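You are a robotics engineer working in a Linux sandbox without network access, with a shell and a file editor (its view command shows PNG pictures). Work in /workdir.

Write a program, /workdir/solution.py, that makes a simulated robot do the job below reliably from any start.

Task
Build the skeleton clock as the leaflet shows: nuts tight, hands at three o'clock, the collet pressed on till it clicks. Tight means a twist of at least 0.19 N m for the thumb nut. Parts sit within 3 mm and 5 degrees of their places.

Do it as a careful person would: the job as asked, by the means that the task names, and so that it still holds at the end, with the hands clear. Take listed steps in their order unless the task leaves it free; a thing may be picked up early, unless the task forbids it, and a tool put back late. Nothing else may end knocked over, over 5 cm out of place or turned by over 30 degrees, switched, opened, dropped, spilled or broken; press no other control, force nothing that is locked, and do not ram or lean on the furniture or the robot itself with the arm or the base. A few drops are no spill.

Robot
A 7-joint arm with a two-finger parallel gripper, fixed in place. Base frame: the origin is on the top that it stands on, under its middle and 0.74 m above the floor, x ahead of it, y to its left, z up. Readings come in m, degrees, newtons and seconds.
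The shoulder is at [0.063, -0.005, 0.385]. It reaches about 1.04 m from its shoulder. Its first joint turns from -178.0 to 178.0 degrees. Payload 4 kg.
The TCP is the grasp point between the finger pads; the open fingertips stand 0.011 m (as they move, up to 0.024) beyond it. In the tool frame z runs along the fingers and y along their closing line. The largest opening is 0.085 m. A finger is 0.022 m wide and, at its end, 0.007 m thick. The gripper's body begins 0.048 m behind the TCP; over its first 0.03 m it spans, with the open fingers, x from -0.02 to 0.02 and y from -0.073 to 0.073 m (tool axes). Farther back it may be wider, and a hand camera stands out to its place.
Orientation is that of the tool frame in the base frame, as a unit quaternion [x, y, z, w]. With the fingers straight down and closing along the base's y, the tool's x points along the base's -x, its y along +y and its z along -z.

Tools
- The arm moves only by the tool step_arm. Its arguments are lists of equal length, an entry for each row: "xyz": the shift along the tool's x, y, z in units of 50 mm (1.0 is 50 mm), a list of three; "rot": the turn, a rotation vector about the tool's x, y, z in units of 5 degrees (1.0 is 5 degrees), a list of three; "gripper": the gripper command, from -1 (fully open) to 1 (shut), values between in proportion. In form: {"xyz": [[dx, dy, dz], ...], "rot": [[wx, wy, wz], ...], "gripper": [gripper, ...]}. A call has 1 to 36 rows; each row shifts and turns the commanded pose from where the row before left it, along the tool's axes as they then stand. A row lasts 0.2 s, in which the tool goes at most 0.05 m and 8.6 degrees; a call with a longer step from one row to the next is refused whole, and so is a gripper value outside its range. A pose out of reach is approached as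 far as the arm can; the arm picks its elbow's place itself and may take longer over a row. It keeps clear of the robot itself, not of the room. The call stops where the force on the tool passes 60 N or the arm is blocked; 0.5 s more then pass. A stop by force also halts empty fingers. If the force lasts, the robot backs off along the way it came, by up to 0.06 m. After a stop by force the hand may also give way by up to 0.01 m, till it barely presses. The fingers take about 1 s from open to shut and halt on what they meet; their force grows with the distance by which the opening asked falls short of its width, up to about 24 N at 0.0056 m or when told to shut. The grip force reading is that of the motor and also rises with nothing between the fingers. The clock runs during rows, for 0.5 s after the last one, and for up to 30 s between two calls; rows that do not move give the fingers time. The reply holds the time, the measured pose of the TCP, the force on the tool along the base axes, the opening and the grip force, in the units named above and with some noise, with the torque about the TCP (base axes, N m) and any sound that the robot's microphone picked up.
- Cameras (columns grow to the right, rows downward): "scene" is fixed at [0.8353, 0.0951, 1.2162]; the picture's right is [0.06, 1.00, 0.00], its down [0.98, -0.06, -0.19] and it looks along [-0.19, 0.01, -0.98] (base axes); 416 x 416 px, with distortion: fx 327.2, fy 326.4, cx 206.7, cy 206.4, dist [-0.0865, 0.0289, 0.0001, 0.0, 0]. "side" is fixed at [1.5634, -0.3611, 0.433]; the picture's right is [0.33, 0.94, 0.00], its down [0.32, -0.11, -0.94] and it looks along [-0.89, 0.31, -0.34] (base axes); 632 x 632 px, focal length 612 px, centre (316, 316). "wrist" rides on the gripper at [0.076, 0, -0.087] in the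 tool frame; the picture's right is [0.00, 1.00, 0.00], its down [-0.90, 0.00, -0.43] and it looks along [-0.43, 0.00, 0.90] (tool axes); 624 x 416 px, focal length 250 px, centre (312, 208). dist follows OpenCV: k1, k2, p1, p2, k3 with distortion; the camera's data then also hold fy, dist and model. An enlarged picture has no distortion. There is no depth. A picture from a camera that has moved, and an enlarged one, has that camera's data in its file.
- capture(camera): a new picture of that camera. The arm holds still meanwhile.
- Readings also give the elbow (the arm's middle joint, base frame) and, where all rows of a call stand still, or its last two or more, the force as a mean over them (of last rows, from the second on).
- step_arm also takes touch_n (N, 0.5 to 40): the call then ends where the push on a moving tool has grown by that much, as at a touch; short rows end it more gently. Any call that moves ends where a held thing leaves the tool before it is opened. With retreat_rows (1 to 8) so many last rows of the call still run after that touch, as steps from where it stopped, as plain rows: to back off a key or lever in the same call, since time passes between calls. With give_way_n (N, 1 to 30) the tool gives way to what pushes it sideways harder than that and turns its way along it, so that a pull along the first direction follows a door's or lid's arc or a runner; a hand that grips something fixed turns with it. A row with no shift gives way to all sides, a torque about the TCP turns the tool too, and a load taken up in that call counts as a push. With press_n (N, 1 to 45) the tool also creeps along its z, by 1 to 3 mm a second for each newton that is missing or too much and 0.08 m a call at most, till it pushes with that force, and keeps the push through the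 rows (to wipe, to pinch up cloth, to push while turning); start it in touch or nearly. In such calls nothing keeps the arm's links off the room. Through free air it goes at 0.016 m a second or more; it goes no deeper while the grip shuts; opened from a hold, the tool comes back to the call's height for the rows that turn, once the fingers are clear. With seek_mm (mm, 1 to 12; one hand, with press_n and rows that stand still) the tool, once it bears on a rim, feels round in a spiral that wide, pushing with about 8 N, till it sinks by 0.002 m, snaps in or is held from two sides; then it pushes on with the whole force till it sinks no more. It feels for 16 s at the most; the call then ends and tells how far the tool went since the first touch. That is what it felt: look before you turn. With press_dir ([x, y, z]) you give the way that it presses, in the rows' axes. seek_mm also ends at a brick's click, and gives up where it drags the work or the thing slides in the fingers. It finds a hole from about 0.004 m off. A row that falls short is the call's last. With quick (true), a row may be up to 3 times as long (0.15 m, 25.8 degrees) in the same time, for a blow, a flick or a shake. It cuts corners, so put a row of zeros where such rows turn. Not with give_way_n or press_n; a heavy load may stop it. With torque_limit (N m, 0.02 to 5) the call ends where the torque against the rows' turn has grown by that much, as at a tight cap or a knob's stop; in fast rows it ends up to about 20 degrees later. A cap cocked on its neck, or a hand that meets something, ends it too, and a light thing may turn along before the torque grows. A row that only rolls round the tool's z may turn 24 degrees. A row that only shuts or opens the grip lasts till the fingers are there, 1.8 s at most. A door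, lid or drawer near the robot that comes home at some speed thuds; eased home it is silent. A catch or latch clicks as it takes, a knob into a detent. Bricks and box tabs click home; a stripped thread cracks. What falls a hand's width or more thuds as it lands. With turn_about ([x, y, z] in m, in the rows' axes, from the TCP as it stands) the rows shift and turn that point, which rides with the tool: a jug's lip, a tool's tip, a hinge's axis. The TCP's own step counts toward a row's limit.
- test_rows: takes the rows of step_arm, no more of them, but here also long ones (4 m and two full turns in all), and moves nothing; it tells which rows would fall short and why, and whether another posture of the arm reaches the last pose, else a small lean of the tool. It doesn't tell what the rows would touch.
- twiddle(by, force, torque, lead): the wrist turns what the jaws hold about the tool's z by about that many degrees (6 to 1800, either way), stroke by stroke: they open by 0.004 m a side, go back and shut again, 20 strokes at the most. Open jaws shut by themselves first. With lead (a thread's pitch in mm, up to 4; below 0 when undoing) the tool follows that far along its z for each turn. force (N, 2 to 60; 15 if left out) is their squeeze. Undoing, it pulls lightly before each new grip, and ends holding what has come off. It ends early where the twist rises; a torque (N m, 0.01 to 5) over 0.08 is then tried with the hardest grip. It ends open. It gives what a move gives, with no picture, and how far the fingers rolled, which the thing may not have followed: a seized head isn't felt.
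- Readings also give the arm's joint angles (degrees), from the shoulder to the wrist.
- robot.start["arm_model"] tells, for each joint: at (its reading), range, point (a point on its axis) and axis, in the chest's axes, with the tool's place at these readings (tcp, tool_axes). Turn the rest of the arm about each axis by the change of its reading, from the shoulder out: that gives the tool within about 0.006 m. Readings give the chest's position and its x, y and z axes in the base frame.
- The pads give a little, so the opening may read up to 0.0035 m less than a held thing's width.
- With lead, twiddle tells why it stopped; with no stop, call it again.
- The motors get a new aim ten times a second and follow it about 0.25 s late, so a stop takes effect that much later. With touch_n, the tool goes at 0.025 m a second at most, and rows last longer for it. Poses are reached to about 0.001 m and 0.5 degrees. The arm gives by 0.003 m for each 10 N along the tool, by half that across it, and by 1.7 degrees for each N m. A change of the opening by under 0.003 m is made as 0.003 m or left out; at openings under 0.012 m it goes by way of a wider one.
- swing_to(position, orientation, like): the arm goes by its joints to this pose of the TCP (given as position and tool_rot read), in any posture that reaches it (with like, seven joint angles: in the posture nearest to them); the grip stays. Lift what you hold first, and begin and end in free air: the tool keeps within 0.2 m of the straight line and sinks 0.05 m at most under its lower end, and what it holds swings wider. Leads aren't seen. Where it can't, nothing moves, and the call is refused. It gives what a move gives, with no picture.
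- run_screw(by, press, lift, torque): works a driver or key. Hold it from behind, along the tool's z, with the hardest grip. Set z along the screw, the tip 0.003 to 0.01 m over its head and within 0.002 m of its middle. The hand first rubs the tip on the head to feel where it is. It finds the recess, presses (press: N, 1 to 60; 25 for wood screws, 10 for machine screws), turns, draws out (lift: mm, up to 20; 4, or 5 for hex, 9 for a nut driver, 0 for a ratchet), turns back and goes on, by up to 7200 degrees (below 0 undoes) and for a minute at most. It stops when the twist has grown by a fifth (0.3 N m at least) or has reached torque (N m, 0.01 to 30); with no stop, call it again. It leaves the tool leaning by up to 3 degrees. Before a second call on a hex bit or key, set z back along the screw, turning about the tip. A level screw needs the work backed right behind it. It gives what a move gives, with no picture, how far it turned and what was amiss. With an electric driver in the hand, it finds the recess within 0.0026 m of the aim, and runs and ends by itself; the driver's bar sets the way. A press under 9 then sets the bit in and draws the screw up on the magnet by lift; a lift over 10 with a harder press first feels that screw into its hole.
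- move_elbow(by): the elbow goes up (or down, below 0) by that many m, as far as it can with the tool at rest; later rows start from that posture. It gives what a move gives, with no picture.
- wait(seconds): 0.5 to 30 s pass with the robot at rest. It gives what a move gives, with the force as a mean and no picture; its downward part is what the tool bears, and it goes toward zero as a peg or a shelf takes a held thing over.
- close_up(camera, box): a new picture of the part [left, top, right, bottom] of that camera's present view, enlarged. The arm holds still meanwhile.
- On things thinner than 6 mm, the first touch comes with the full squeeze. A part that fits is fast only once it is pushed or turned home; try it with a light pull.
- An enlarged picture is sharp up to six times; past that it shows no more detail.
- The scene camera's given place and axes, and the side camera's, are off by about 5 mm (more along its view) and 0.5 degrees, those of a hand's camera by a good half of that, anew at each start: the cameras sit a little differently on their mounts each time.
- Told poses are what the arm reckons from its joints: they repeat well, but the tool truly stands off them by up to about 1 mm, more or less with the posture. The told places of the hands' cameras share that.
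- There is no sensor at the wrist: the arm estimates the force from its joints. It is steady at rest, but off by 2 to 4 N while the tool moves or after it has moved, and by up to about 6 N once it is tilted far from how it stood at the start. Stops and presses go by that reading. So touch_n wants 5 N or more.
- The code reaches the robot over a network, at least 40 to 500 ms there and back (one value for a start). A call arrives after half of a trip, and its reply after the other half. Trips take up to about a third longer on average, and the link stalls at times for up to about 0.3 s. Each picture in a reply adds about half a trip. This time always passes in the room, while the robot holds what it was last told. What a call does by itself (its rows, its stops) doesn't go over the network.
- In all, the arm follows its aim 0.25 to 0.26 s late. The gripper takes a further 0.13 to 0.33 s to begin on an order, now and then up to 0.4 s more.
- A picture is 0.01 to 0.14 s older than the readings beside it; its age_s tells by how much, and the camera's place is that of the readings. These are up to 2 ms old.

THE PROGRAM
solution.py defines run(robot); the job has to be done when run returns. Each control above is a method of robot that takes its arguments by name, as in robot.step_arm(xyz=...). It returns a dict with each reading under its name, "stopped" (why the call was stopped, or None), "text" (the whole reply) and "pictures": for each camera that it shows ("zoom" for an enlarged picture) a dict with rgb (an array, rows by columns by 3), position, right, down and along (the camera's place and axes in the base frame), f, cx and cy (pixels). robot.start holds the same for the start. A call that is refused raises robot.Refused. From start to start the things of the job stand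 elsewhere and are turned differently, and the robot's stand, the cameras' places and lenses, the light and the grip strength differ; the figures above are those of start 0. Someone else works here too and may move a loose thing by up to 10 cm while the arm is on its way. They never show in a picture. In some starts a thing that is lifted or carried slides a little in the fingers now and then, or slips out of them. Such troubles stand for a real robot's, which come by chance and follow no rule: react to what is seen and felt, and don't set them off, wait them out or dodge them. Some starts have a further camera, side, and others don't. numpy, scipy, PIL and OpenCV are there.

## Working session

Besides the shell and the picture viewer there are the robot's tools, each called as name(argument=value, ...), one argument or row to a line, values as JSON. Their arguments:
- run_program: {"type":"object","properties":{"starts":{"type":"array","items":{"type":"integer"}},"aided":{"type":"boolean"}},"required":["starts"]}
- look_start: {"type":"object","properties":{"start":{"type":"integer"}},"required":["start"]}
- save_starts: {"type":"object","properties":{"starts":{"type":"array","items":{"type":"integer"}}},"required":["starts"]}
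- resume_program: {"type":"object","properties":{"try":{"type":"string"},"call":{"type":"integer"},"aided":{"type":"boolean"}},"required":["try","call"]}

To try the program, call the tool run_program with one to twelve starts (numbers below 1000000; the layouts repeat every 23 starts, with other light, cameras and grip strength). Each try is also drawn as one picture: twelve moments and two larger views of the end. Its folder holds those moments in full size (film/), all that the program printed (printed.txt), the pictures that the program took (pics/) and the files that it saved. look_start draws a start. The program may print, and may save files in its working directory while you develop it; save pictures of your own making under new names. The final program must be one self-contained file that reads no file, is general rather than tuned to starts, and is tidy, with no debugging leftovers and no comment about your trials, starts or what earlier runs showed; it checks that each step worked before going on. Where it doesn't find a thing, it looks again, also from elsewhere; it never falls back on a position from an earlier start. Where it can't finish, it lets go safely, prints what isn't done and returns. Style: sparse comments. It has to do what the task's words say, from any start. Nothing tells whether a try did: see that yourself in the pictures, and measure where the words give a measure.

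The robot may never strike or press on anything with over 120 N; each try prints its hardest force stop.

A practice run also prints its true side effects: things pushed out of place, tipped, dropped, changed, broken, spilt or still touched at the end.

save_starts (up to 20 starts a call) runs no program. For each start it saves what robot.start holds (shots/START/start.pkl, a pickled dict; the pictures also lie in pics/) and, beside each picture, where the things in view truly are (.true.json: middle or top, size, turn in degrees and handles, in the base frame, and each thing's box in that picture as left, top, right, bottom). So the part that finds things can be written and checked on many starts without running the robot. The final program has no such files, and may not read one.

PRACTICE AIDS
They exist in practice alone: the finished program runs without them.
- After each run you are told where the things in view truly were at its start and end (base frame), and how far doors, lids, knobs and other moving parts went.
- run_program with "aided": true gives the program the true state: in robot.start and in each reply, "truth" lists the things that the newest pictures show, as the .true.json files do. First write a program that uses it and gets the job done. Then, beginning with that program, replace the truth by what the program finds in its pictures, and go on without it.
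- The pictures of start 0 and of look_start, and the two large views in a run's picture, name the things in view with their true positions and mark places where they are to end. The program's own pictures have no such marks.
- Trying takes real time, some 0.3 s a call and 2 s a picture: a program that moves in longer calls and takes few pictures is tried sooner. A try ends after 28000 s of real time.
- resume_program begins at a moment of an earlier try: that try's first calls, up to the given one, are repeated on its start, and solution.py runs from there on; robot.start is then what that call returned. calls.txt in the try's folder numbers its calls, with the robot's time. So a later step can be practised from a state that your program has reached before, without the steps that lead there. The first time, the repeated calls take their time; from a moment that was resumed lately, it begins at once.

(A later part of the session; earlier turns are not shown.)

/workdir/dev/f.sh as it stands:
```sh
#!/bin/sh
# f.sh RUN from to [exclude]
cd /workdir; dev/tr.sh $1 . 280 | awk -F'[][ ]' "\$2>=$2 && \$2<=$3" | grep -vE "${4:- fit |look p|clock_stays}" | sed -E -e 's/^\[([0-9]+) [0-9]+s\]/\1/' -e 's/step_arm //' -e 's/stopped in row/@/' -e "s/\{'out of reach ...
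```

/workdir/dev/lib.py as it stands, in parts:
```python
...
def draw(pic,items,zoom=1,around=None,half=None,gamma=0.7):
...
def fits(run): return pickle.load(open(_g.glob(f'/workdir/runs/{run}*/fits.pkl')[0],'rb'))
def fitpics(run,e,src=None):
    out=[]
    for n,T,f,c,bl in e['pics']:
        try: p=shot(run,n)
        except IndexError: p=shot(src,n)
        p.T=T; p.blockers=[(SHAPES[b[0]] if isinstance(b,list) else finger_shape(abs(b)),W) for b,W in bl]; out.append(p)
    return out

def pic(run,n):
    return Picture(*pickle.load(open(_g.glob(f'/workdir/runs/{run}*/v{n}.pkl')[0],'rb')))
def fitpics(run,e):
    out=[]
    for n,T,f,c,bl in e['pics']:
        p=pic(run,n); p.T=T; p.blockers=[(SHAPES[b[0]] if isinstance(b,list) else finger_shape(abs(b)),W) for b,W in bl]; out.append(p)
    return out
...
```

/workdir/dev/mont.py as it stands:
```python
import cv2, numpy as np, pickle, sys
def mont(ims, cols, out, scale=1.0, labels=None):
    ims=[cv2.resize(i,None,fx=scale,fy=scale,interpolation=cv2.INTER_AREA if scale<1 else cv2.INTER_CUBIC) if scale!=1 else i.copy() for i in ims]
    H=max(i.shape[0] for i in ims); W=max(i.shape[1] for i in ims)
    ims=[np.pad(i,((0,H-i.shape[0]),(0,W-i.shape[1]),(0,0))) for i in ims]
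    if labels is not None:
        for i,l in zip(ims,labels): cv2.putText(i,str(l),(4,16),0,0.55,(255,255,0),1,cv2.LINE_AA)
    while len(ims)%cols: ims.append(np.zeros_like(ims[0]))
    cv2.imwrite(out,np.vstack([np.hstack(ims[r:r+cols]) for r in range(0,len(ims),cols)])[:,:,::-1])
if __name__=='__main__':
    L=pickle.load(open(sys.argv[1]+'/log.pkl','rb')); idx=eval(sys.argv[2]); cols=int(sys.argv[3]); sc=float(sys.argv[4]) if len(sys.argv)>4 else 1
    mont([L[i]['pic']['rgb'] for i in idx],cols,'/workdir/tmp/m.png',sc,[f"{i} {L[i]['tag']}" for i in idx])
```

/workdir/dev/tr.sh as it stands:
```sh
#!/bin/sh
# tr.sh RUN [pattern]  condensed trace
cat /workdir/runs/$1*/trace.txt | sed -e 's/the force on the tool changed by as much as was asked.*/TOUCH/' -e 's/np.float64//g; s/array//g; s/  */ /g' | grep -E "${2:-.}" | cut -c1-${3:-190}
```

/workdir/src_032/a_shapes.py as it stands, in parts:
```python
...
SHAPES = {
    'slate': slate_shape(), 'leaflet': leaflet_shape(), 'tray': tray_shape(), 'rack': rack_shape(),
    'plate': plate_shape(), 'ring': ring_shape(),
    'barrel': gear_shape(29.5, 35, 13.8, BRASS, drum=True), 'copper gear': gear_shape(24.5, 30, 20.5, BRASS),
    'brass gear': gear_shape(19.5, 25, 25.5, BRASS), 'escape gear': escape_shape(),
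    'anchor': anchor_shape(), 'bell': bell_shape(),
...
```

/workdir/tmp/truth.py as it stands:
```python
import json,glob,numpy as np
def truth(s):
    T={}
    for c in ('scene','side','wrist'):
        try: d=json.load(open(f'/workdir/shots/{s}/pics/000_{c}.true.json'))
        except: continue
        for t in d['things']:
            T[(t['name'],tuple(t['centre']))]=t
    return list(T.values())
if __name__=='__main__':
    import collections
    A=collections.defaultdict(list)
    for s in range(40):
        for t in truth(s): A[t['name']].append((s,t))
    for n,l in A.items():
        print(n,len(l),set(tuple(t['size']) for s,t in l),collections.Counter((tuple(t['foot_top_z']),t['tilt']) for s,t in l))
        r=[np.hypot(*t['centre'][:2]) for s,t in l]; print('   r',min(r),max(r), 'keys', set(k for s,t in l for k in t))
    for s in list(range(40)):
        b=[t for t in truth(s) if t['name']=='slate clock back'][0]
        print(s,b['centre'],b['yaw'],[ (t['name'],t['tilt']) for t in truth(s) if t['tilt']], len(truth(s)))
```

```bash
cd /workdir; dev/f.sh 032_start100 321 390 'fit (fallen_near|triangulate|upright_near|refresh|attempt)' 200 | head -110
```

```text
321 look p321 f 992
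321 fit confirm nut #518 [ 590. -164.1 67.9] yaw -44.5 lean 0.3 moved [-0.7 0.3 0. ] 0.1 score 0.37
321 fit confirm nut #519 [ 588.9 -162.3 68.4] yaw -44.5 lean 0.1 moved [ 0. -0.1 0. ] 0.1 score 0.63
321 fit confirm nut #520 [ 589.2 -161.7 75.4] yaw -44.5 lean 0.1 moved [0.3 0.5 0. ] 0.1 score 0.18
321 confirm nut OK [-0. -0. 0.] yaw -91.6 lean 0.1
321 STEP nut cpu 155
322 11 [ 459.7 -186.6 121.4] F [ 0.1 -1.5 2.6] w 60.3 [-19 42 9 108 -11 32 -30] 
323 look p323 f 554
323 fit <genexpr> nut #521 [ 389.4 -237.2 9. ] yaw 0.0 lean 0.0 moved [-1.3 -0.3 -0. ] 0.0 score 1.00
323 fit <genexpr> collet #522 [ 393.6 -233.8 9. ] yaw 0.0 lean 0.0 moved [-0.5 0.8 -0. ] 0.0 score 0.32
323 identified 0s nut [ 389.4 -237.2 9. ] lean 0 1.00 1
323 grasp 1.7s cost 8.2 [-35.8 405.9 35.8 15. 0. -0. ] -> [ -7.2 612.7 95.2 3.6 0. -0. ] hold at [ 0. 0. -4.5] 
324 10 [ 304.4 -257. 116.7] F [ 0.8 -0.3 0.8] w 60.3 [-43 36 5 124 -9 20 -10] 
325 look p325 f 930
326 16 [ 388.6 -235. 71.3] F [-0.4 0.2 0.9] w 44.4 [-38 46 -3 115 6 19 9] 
327 look p327 f 1063
327 grasp 1.3s cost 6.5 [-35.8 406.4 36.4 15. 0. -0. ] -> [ -7.2 612.7 95.2 3.6 0. -0. ] hold at [-0. 0. -4.5] 
328 3 [ 388.3 -235.8 52.3] F [0.1 0.5 0.6] w 31.6 [-38 49 -3 115 7 17 9] 
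329 3 [ 389.6 -235.4 52.6] F [-0.1 0.8 0.8] w 31.6 [-38 49 -2 115 6 17 9] 
330 3 [ 389.2 -234.6 52.7] F [0.1 0.4 0.4] w 31.6 [-37 49 -2 115 6 17 9] 
331 5 T [ 388.5 -235.1 37.7] F [ 0. -0.1 2.5] w 31.6 [-37 51 -2 115 7 15 9] 
332 1 [ 388.5 -235.3 38. ] F [-0.2 -0.6 3. ] w 24.9 [-37 51 -2 115 6 15 9] 
333 3 [ 388.8 -235. 59.8] F [ 0.6 0.2 -1.6] w 24.9 [-38 48 -3 115 6 18 9] 
334 27 [666.7 -74.9 158.4] F [-0.2 -0.2 0.2] w 24.9 [-10 55 -7 66 6 59 -1] 
335 look p335 f 250
335 clock_stays True 0.84 0.84
335 fit gauge nut #526 [668.8 -75.3 129.9] yaw 16.9 lean 2.1 moved [-0.3 0.1 0. ] 2.2 score 0.56
335 fit gauge nut #527 [669.7 -75.5 131.4] yaw 16.9 lean 2.8 moved [ 0.1 -0.1 -2.4] 1.1 score 0.54
335 fit gauge nut #528 [669.4 -75.4 131.2] yaw 16.9 lean 1.8 moved [ 0.3 -0. -2.6] 1.9 score 0.55
335 fit gauge nut #529 [669.2 -75.4 131.6] yaw 16.9 lean 0.0 moved [ 0.6 -0. -2.3] 4.1 score 0.54
335 gauged nut [-0.5 -0. -0. ] [ 0. 2.2 -0. ] 0.56 
336 7 [667.8 -75. 113.8] F [ 0.7 -0.5 0.3] w 24.9 [-10 60 -6 64 7 58 -1] 
337 look p337 f 808
337 fit gauge nut #530 [668.9 -75.5 85.2] yaw 17.2 lean 1.5 moved [-0.5 -0.1 -0.1] 1.8 score 0.62
337 fit gauge nut #531 [666.7 -75.9 72.1] yaw 17.1 lean 18.3 moved [-0.8 -0.6 0.7] 2.5 score 0.35
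337 fit gauge nut #532 [666.9 -75.9 72.4] yaw 17.1 lean 17.1 moved [-1.1 -0.6 1. ] 5.3 score 0.35
337 fit gauge nut #533 [667.2 -76. 71.8] yaw 17.1 lean 12.7 moved [-1.7 -0.6 0.5] 8.9 score 0.78
337 gauged nut [-0.1 0.8 13.6] [ 0.3 -12.9 0.1] 0.78 SLID 
338 29 [588.4 317.7 76.5] F [-0.3 -1. 0.6] w 24.9 [ 26 57 -9 82 14 32 -11] 
339 look p339 f 888
339 fit gauge nut #534 [596.1 321.5 34.8] yaw 51.9 lean 0.9 moved [ 0.3 -0.1 -0.3] 1.0 score 0.18
339 fit gauge nut #535 [598. 323. 38.8] yaw 52.0 lean 21.4 moved [ 0.2 0.2 -0.8] 1.4 score 0.24
339 fit gauge nut #536 [597.7 322.8 38.8] yaw 52.0 lean 19.8 moved [ 0.3 0.2 -0.6] 3.8 score 0.26
339 fit gauge nut #537 [597.3 322.6 38.9] yaw 52.0 lean 18.1 moved [ 0.3 0.2 -0.4] 6.1 score 0.26
339 gauged nut [ 0.3 -0. -3.4] [-0.2 18.1 0. ] 0.26 SLID UNSURE
340 5 [597. 321.8 63.2] F [ 0.4 0.5 -1.3] w 24.9 [29 70 -5 51 6 67 -3] 
341 16 T [597.1 322.5 30. ] F [0.5 0.1 0.4] w 24.9 [29 73 -5 50 6 64 -3] @ 11: TOUCH
342 8 T [597.1 322.6 29.7] F [ 0.5 -0.1 -0.2] w 24.9 [29 73 -5 50 6 64 -3] @ 3: TOUCH
342 release at [299.6 241.9 -9.1]
343 1 [596.4 322.6 29.6] F [ 0.5 0.3 -0.4] w 31.6 [29 73 -5 50 6 64 -3] 
344 5 [599.8 323.9 54.1] F [ 0.2 0.3 -0.5] w 31.6 [29 71 -5 49 6 67 -3] 
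344 STEP nut cpu 161
345 9 [537.7 385.2 102.6] F [ 0.2 -0.6 0.5] w 60.3 [ 36 60 -5 66 6 54 -12] 
346 look p346 f 550
346 fit <genexpr> nut #539 [595.3 321.5 -0. ] yaw -0.0 lean 0.0 moved [-0.2 -1. -0. ] 0.0 score 0.99
346 fit <genexpr> nut #540 [595.1 316.9 -8.7] yaw -0.0 lean 0.0 moved [-0.3 0.2 0. ] 0.0 score 1.00
346 fit <genexpr> collet #541 [597.8 325.6 -0. ] yaw -0.0 lean 0.0 moved [ 0.3 -0.1 -0. ] 0.0 score 0.38
346 fit <genexpr> collet #542 [597.2 321.7 -8.7] yaw 0.0 lean 0.0 moved [-0. 0.1 0. ] 0.0 score 0.28
347 10 [624.7 243. 108.6] F [-0.9 0.7 0.5] w 60.9 [20 59 -6 67 7 54 4] 
348 look p348 f 541
348 identified 7s nut [595.3 321.7 0.4] lean 0 1.01 2
348 grasp 0.9s cost 4.2 [ 31. 624.5 27.2 0. 0. -0. ] -> [ -7.2 612.7 95.2 4.1 0. -0. ] hold at [-0. 0. -4.5] 
349 9 [593.9 323.2 63. ] F [-1.3 0. 0.8] w 44.7 [29 64 -5 64 6 52 -4] 
350 look p350 f 1063
350 grasp 0.8s cost 4.1 [ 31. 624.5 27.3 0. 0. -0. ] -> [ -7.2 612.7 95.2 4.1 0. -0. ] hold at [-0. -0. -4.5] 
351 3 [593.4 322.2 43.9] F [0.2 0.8 0.6] w 31.6 [29 66 -5 64 6 50 -4] 
352 5 T [593.6 322.7 28.7] F [0.4 0.1 2. ] w 31.6 [29 68 -5 64 6 48 -4] 
353 1 [593.6 322.6 28.7] F [ 0.6 -0.1 2.2] w 24.9 [29 68 -5 64 6 48 -4] 
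354 3 [593.3 322.2 50.3] F [ 0.7 0.2 -1. ] w 24.9 [29 65 -5 65 6 50 -4] 
355 30 [665.7 -77.2 158.3] F [-0.3 0. -1.4] w 24.9 [-8 54 0 67 0 59 4] 
356 look p356 f 250
356 clock_stays True 0.83 0.83
356 fit gauge nut #640 [667.5 -77.4 130.1] yaw -42.8 lean 2.1 moved [-0.1 -0. 0.1] 2.1 score 0.62
356 fit gauge nut #641 [667.7 -77.4 130.2] yaw -42.8 lean 2.9 moved [-0.9 0. -1.8] 5.1 score 0.62
356 fit gauge nut #642 [668. -77.4 130.8] yaw -42.8 lean 3.3 moved [-0.6 0.1 -3.3] 4.8 score 0.62
356 fit gauge nut #643 [667.8 -77.4 130.2] yaw -42.8 lean 3.6 moved [-1.3 0.1 -1.9] 8.5 score 0.62
356 gauged nut [-0.4 0. -0.1] [ 0.1 2.1 -0. ] 0.62 
357 7 [667.3 -76.3 113.2] F [-0.8 -0.1 0. ] w 24.9 [-7 60 0 65 0 58 4] 
358 look p358 f 808
358 fit gauge nut #644 [667.8 -76.8 85. ] yaw -42.9 lean 1.0 moved [-0.2 -0. 0.1] 1.2 score 0.60
358 fit gauge nut #645 [665.5 -76.7 71.2] yaw -42.9 lean 19.5 moved [-0.1 0.1 -0.1] 0.4 score 0.78
358 fit gauge nut #646 [665.7 -76.7 71.5] yaw -42.9 lean 19.0 moved [-0.3 0. 0.3] 3.1 score 0.79
358 fit gauge nut #647 [665.9 -76.8 71.7] yaw -42.9 lean 18.2 moved [-0.6 -0.1 0.6] 6.3 score 0.40
358 gauged nut [ 0.5 0. 13.8] [ 0.1 -19.1 0. ] 0.79 SLID 
359 29 [585.9 313.1 75.3] F [0.3 1.3 0.6] w 24.9 [29 54 -3 91 7 18 -6] 
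360 look p360 f 888
360 fit gauge nut #648 [596.2 319.1 35.9] yaw -9.2 lean 0.0 moved [ 0. -0.1 0.3] 0.4 score 0.19
360 fit gauge nut #649 [599. 320.8 39.9] yaw -9.1 lean 30.4 moved [ 0.7 0.4 -0.2] 10.4 score 0.25
360 fit gauge nut #650 [598.8 320.7 39.8] yaw -9.2 lean 29.0 moved [ 0.9 0.5 -0.1] 13.0 score 0.25
360 fit gauge nut #651 [598. 320.3 39.1] yaw -9.2 lean 13.4 moved [ 0.6 0.3 -0.7] 1.3 score 0.14
360 gauged nut [ 0.6 0. -3.3] [-0.1 29. 0. ] 0.25 SLID UNSURE
361 6 [599.4 320.9 62.5] F [ 0.4 -1.4 -0.2] w 24.9 [29 75 -4 40 4 77 -2] 
362 3 [599.5 321. 62.8] F [ 0.4 -1.4 -0.2] w 24.9 [29 75 -4 40 4 77 -2] 
363 3 [599.9 320.1 63.5] F [ 0.5 -0.5 -0.5] w 24.9 [29 75 -4 40 4 77 -2] 
364 16 T [600. 320. 29.8] F [ 0.6 -0.1 0.7] w 24.9 [29 78 -4 39 4 75 -2] @ 11: TOUCH
365 8 T [600.2 320.1 29.8] F [ 0.4 -0.5 0.7] w 24.9 [29 78 -4 39 4 75 -2] @ 3: TOUCH
365 release at [299.8 240.9 -8.6]
366 1 [600.2 320.1 29.8] F [ 0.8 -0.2 0.1] w 31.6 [29 78 -4 39 4 75 -2] 
367 5 [604.1 322.6 54.7] F [-0.1 -0.2 -1. ] w 31.6 [29 76 -4 38 4 78 -1] 
367 STEP nut cpu 173
368 9 [538.4 382.8 103.5] F [0. 0.6 1.2] w 60.3 [ 36 59 -4 67 5 54 -11] 
369 look p369 f 548
369 fit <genexpr> nut #653 [595.7 317.4 -0. ] yaw -0.0 lean 0.0 moved [-0. -1. -0.] 0.0 score 1.00
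369 fit <genexpr> nut #654 [595.6 313.1 -8.3] yaw -0.0 lean 0.0 moved [-0.1 -0.3 0. ] 0.0 score 1.00
369 fit <genexpr> collet #655 [598.7 321.2 0. ] yaw -0.0 lean 0.0 moved [ 0.4 -0.5 0. ] 0.0 score 0.37
369 fit <genexpr> collet #656 [598. 317.5 -8.3] yaw 0.0 lean 0.0 moved [0.1 0.4 0. ] 0.0 score 0.28
370 10 [624.2 236.3 108.2] F [-0.9 0.5 0.3] w 60.3 [20 59 -6 67 6 54 4] 
371 look p371 f 539
371 identified 9s nut [595.8 317.9 0.8] lean 0 1.01 2
371 grasp 0.9s cost 4.2 [ 30.7 623.1 27.6 0. 0. -0. ] -> [ -7.2 612.7 95.2 -5.5 0. 0. ] hold at [-0. -0. -4.5] 
```

```bash
cd /workdir; cat > tmp/g1.py <<'E'
exec(open('/workdir/dev/lib.py').read())
run='032_start100'; L=fits(run); ims=[]
for k in (526,530,533,534,537):
    e=L[k]; p=fitpics(run,e)[0]; ims.append(draw(p,[(SHAPES['nut'],e['T'])],420,e['T'][:3,3],32))
ims.append(cv2.resize(pic(run,337).rgb,(630,420))[:,105:525])
mont(ims,3,'/workdir/tmp/m.png',1,['']*len(ims))
E
python3 tmp/g1.py
```

```text
(no output)
```

View /workdir/tmp/m.png

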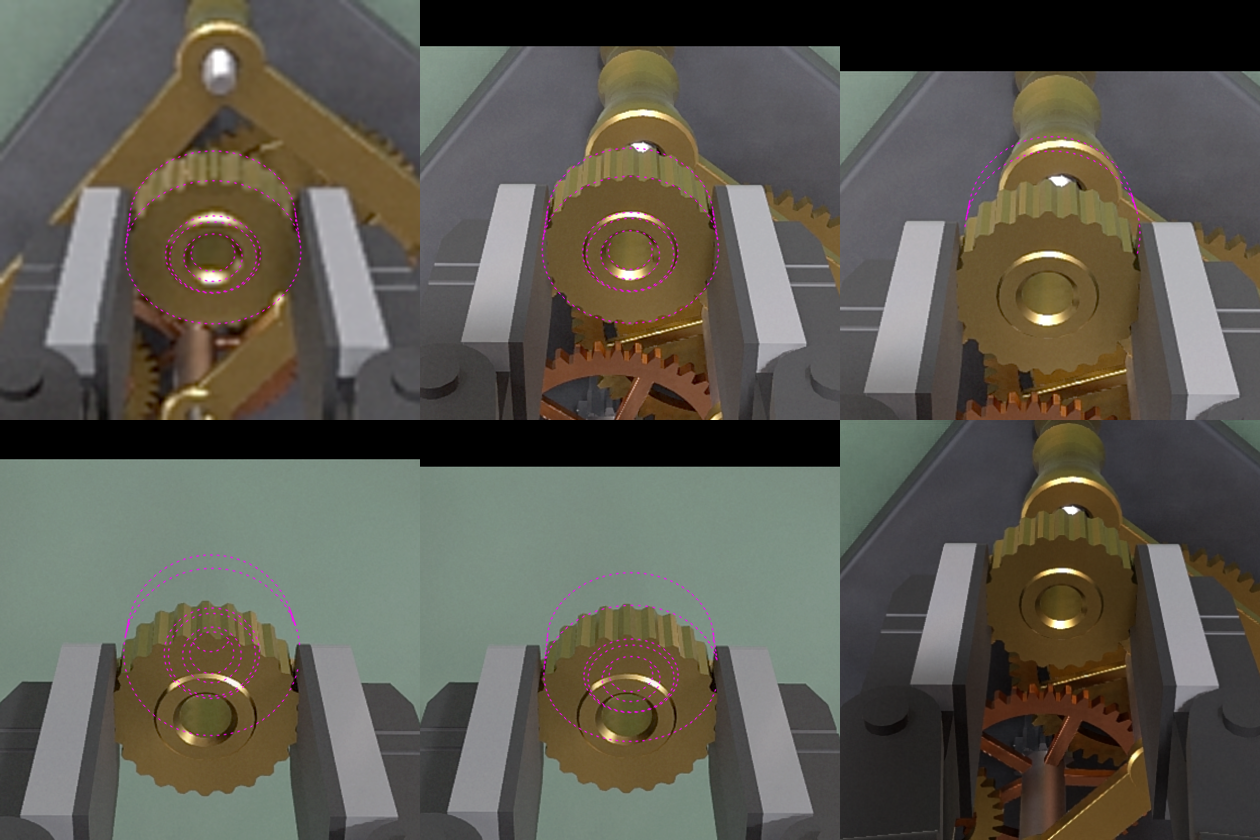

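```bash
cd /workdir; dev/f.sh 032_start104 276 335 'fit |look p' 210 | head -70
```

```text
276 confirm nut OK [ 0.1 -0.2 0. ] yaw 164.0 lean 0.0
276 STEP nut cpu 168
277 26 [ 462.4 -124.7 204.7] F [-0.7 -0.2 -0.3] w 38.0 [-19 30 -2 108 1 42 13] 
279 16 [490.5 6.4 205.1] F [-1.4 -0.5 0.1] w 38.0 [ 12 31 16 107 -13 44 -57] 
281 15 [429.6 -22. 192.1] F [-0.2 -0.6 0.3] w 38.0 [ -6 22 -3 132 5 12 -5] 
283 15 [486.2 -57.1 205.8] F [-1.4 -0.2 -1.2] w 38.0 [-25 34 -25 105 20 45 51] 
285 16 [474. 75.9 204.9] F [ 0.1 -1.2 -1.8] w 38.0 [ 4 31 -8 108 6 42 -20] 
287 8 [502.7 -26.2 209.5] F [-0.7 -1.2 -0.7] w 38.0 [-8 39 -8 90 5 62 -5] 
288 clock_stays True 1.03 1.03
288 clock_stays True 1.05 1.05
288 clock_stays True 1.05 1.05
288 clock_stays True 1.06 1.06
288 clock_stays True 1.01 1.01
288 clock_stays True 1.01 1.01
288 seating [ 1.5 -2.7 1.6] [-1.4 -2.5 0.2] drift [ 1.5 -0.1]
289 8 [420.3 35.2 179. ] F [-2. 0.3 0.4] w 60.0 [ 1 28 -6 120 6 32 -19] 
291 9 [ 409.5 -109.9 168.2] F [-0.5 -1.9 1.6] w 60.0 [-24 30 -8 120 8 30 6] 
292 identified 9s nut [439.7 -27.5 55.3] lean 79 0.98 2
292 SETBACK no way to take the nut
292 STEP nut cpu 273
293 6 [ 413.8 -108.1 160.3] F [ 0.1 -0.2 -0.4] w 60.0 [-23 32 -8 119 8 30 6] 
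295 10 [423.4 68.8 155.5] F [ 0.2 -1.7 0.9] w 60.0 [ 7 32 -5 120 6 29 -19] 
296 identified 9s nut [445.7 -17.7 56.6] lean 82 0.84 2
296 SETBACK no way to take the nut
296 STEP nut cpu 360
297 11 [ 445.5 -120.3 119.7] F [-1.9 0. -0.1] w 60.0 [-24 40 -9 114 12 27 9] 
298 identified 0s nut [ 465.2 -204.7 9. ] lean 0 0.90 1
298 grasp 1.4s cost 6.8 [-26.8 453.9 35.8 15. 0. -0. ] -> [ -8.1 367.6 95.2 -15.4 0. -0.1] hold at [-0. -0. -4.5] 
299 9 [ 465.1 -203.5 70.2] F [ 0.6 0. -0.9] w 44.8 [-30 49 -5 105 9 26 7] 
300 grasp 1.5s cost 6.8 [-26.8 454. 35.7 15. 0. -0. ] -> [ -8.1 367.6 95.2 -15.4 0. -0.1] hold at [ 0. -0. -4.5] 
301 3 [ 464.7 -203.5 50.9] F [-0.2 -1. -0.5] w 31.9 [-30 51 -4 105 9 24 7] 
302 5 T [ 465. -204. 35.6] F [-0.4 0.8 -0.4] w 31.9 [-30 53 -4 105 9 22 7] 
303 1 [ 464.9 -204. 35.7] F [ 0.4 -0.1 -0.7] w 24.9 [-30 53 -4 105 9 22 7] 
304 3 [ 464.2 -204.2 57.8] F [-0.2 -1.1 0.2] w 24.9 [-30 50 -5 105 8 24 7] 
305 16 [424.4 -50.8 156.8] F [-2. -0.4 -2.6] w 24.9 [ -8 32 0 120 0 28 -16] 
306 clock_stays True 1.04 1.04
306 gauged nut [-0.1 0.1 0.4] [0. 1.7 0. ] 0.85 
307 7 [424.1 -51.2 112.2] F [-0.8 -1.1 -2.5] w 24.9 [ -9 38 0 120 -1 23 -15] 
308 gauged nut [-0.1 0.1 -0.2] [ 0.2 -1.1 -0. ] 0.68 
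309 3 [423.9 -50.7 109.7] F [-0.7 -2. -0.7] w 24.9 [ -7 38 1 121 0 21 -16] 
310 3 [424. -50.7 109.7] F [-0.9 -2. -0.7] w 24.9 [ -7 38 1 121 0 21 -16] 
311 3 [424. -50.8 109.5] F [-1.3 -1.1 -0.7] w 24.9 [ -8 38 0 121 -1 21 -15] 
312 5 T [423.7 -50.9 106.4] F [-0.7 0.7 2. ] w 24.9 [ -8 39 0 121 -1 20 -15] @ 3: TOUCH
313 4 T [423.6 -50.9 106.2] F [0.2 0.4 2.2] w 24.9 [ -8 39 0 121 -1 20 -15] @ 3: TOUCH
314 4 {'press_n': 8, 'seek_mm': 4, 'press_dir': [0.012151545387831659, -0.0005518885185192587, 0.9999260149449812]} [424.6 -51.7 103.9] F [-1.4 1.2 4.9] w 24.9 [ -8 39 0 121 -1 20 -14] {'the tool went since the
315 4 T [424.4 -51.9 103.1] F [-1.1 -0.8 -0.3] w 24.3 [ -8 40 0 121 -1 20 -14] @ 4: TOUCH
316 3 T [424.4 -51.9 103.1] F [-2.7 -0.9 6.2] w 24.3 [ -8 40 0 121 -1 20 -14] 
317 twiddle 0 {'by': 1800, 'force': 15, 'torque': 0.25, 'lead': 1.0} [420.9 -55.2 104.6] F [-1.3 0.4 0.8] w 36.9 [ 26 50 52 124 -66 42 -161] {'fingers rolled': 930.0, 'strokes': 6}
318 move_elbow 0 {'by': 0.2} [421. -55.1 104.8] F [ 1.2 -0.7 -0.8] w 36.9 [ 15 43 34 124 -53 30 -173] OOR 'row 1'}
319 twiddle 0 {'by': 1800, 'force': 15, 'torque': 0.25, 'lead': 1.0} [421.2 -54.6 106.5] F [-2.6 -1.1 -1.1] w 37.6 [ 25 48 50 124 -64 40 -163] {'fingers rolled': 720.0, 'strokes': 5}
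320 move_elbow 0 {'by': 0.2} [421.1 -54.9 106. ] F [-0.6 1. -1.3] w 37.6 [ 18 44 38 124 -56 32 -170] OOR 'row 1'}
321 twiddle 0 {'by': 1800, 'force': 15, 'torque': 0.25, 'lead': 1.0} [418.4 -53.4 105.4] F [0.4 1.2 2. ] w 37.6 [ 25 48 50 124 -64 40 -163] {'fingers rolled': 720.0, 'strokes': 5}
322 move_elbow 0 {'by': 0.2} [418.5 -53.5 105.4] F [-1.7 -0.1 0.1] w 37.6 [ 18 44 38 124 -56 32 -170] OOR 'row 1'}
323 twiddle 0 {'by': 1800, 'force': 15, 'torque': 0.25, 'lead': 1.0} [418.3 -52.3 105.3] F [-0.3 -1.6 0.3] w 37.6 [ 25 48 49 125 -65 39 -163] {'fingers rolled': 720.0, 'strokes': 5}
324 move_elbow 0 {'by': 0.2} [418.3 -52.2 104.9] F [ 0.1 0.4 -0.1] w 37.6 [ 18 44 38 124 -56 31 -171] OOR 'row 1'}
325 twiddle 0 {'by': 1800, 'force': 15, 'torque': 0.25, 'lead': 1.0} [418.2 -52.4 105. ] F [ 0.6 -0.4 0.1] w 37.6 [ 25 48 49 125 -64 39 -164] {'fingers rolled': 720.0, 'strokes': 5}
325 release at [-61.4 93.8 77.6]
326 5 [417.9 -52.3 139. ] F [-1.3 -2.5 -1.4] w 37.6 [ 28 44 54 124 -57 43 -169] 
327 confirm nut NOT [-3.3 4. 9.6] yaw 74.3 lean 0.6
327 STEP nut cpu 366
328 move_elbow 0 {'by': 0.2} [418.4 -52.4 139.5] F [-1.6 -1. 1.6] w 37.6 [ 24 41 47 124 -52 38 -175] OOR 'row 1'}
329 36 [ 462.1 -123.7 204.4] F [-0.2 1.1 1. ] w 37.6 [-12 30 7 108 -4 42 18] 
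330 2 [ 462.1 -123.7 204.3] F [-0.2 0.9 1.2] w 37.6 [-12 30 7 108 -4 42 18] 
332 16 [490.4 5.8 205.4] F [-2.4 -0.9 0.2] w 37.6 [ 17 32 24 107 -18 45 -52] 
334 15 [428.9 -21.4 191.8] F [-1.6 -1.1 1.8] w 37.6 [ -2 22 2 132 -3 12 3] 
```

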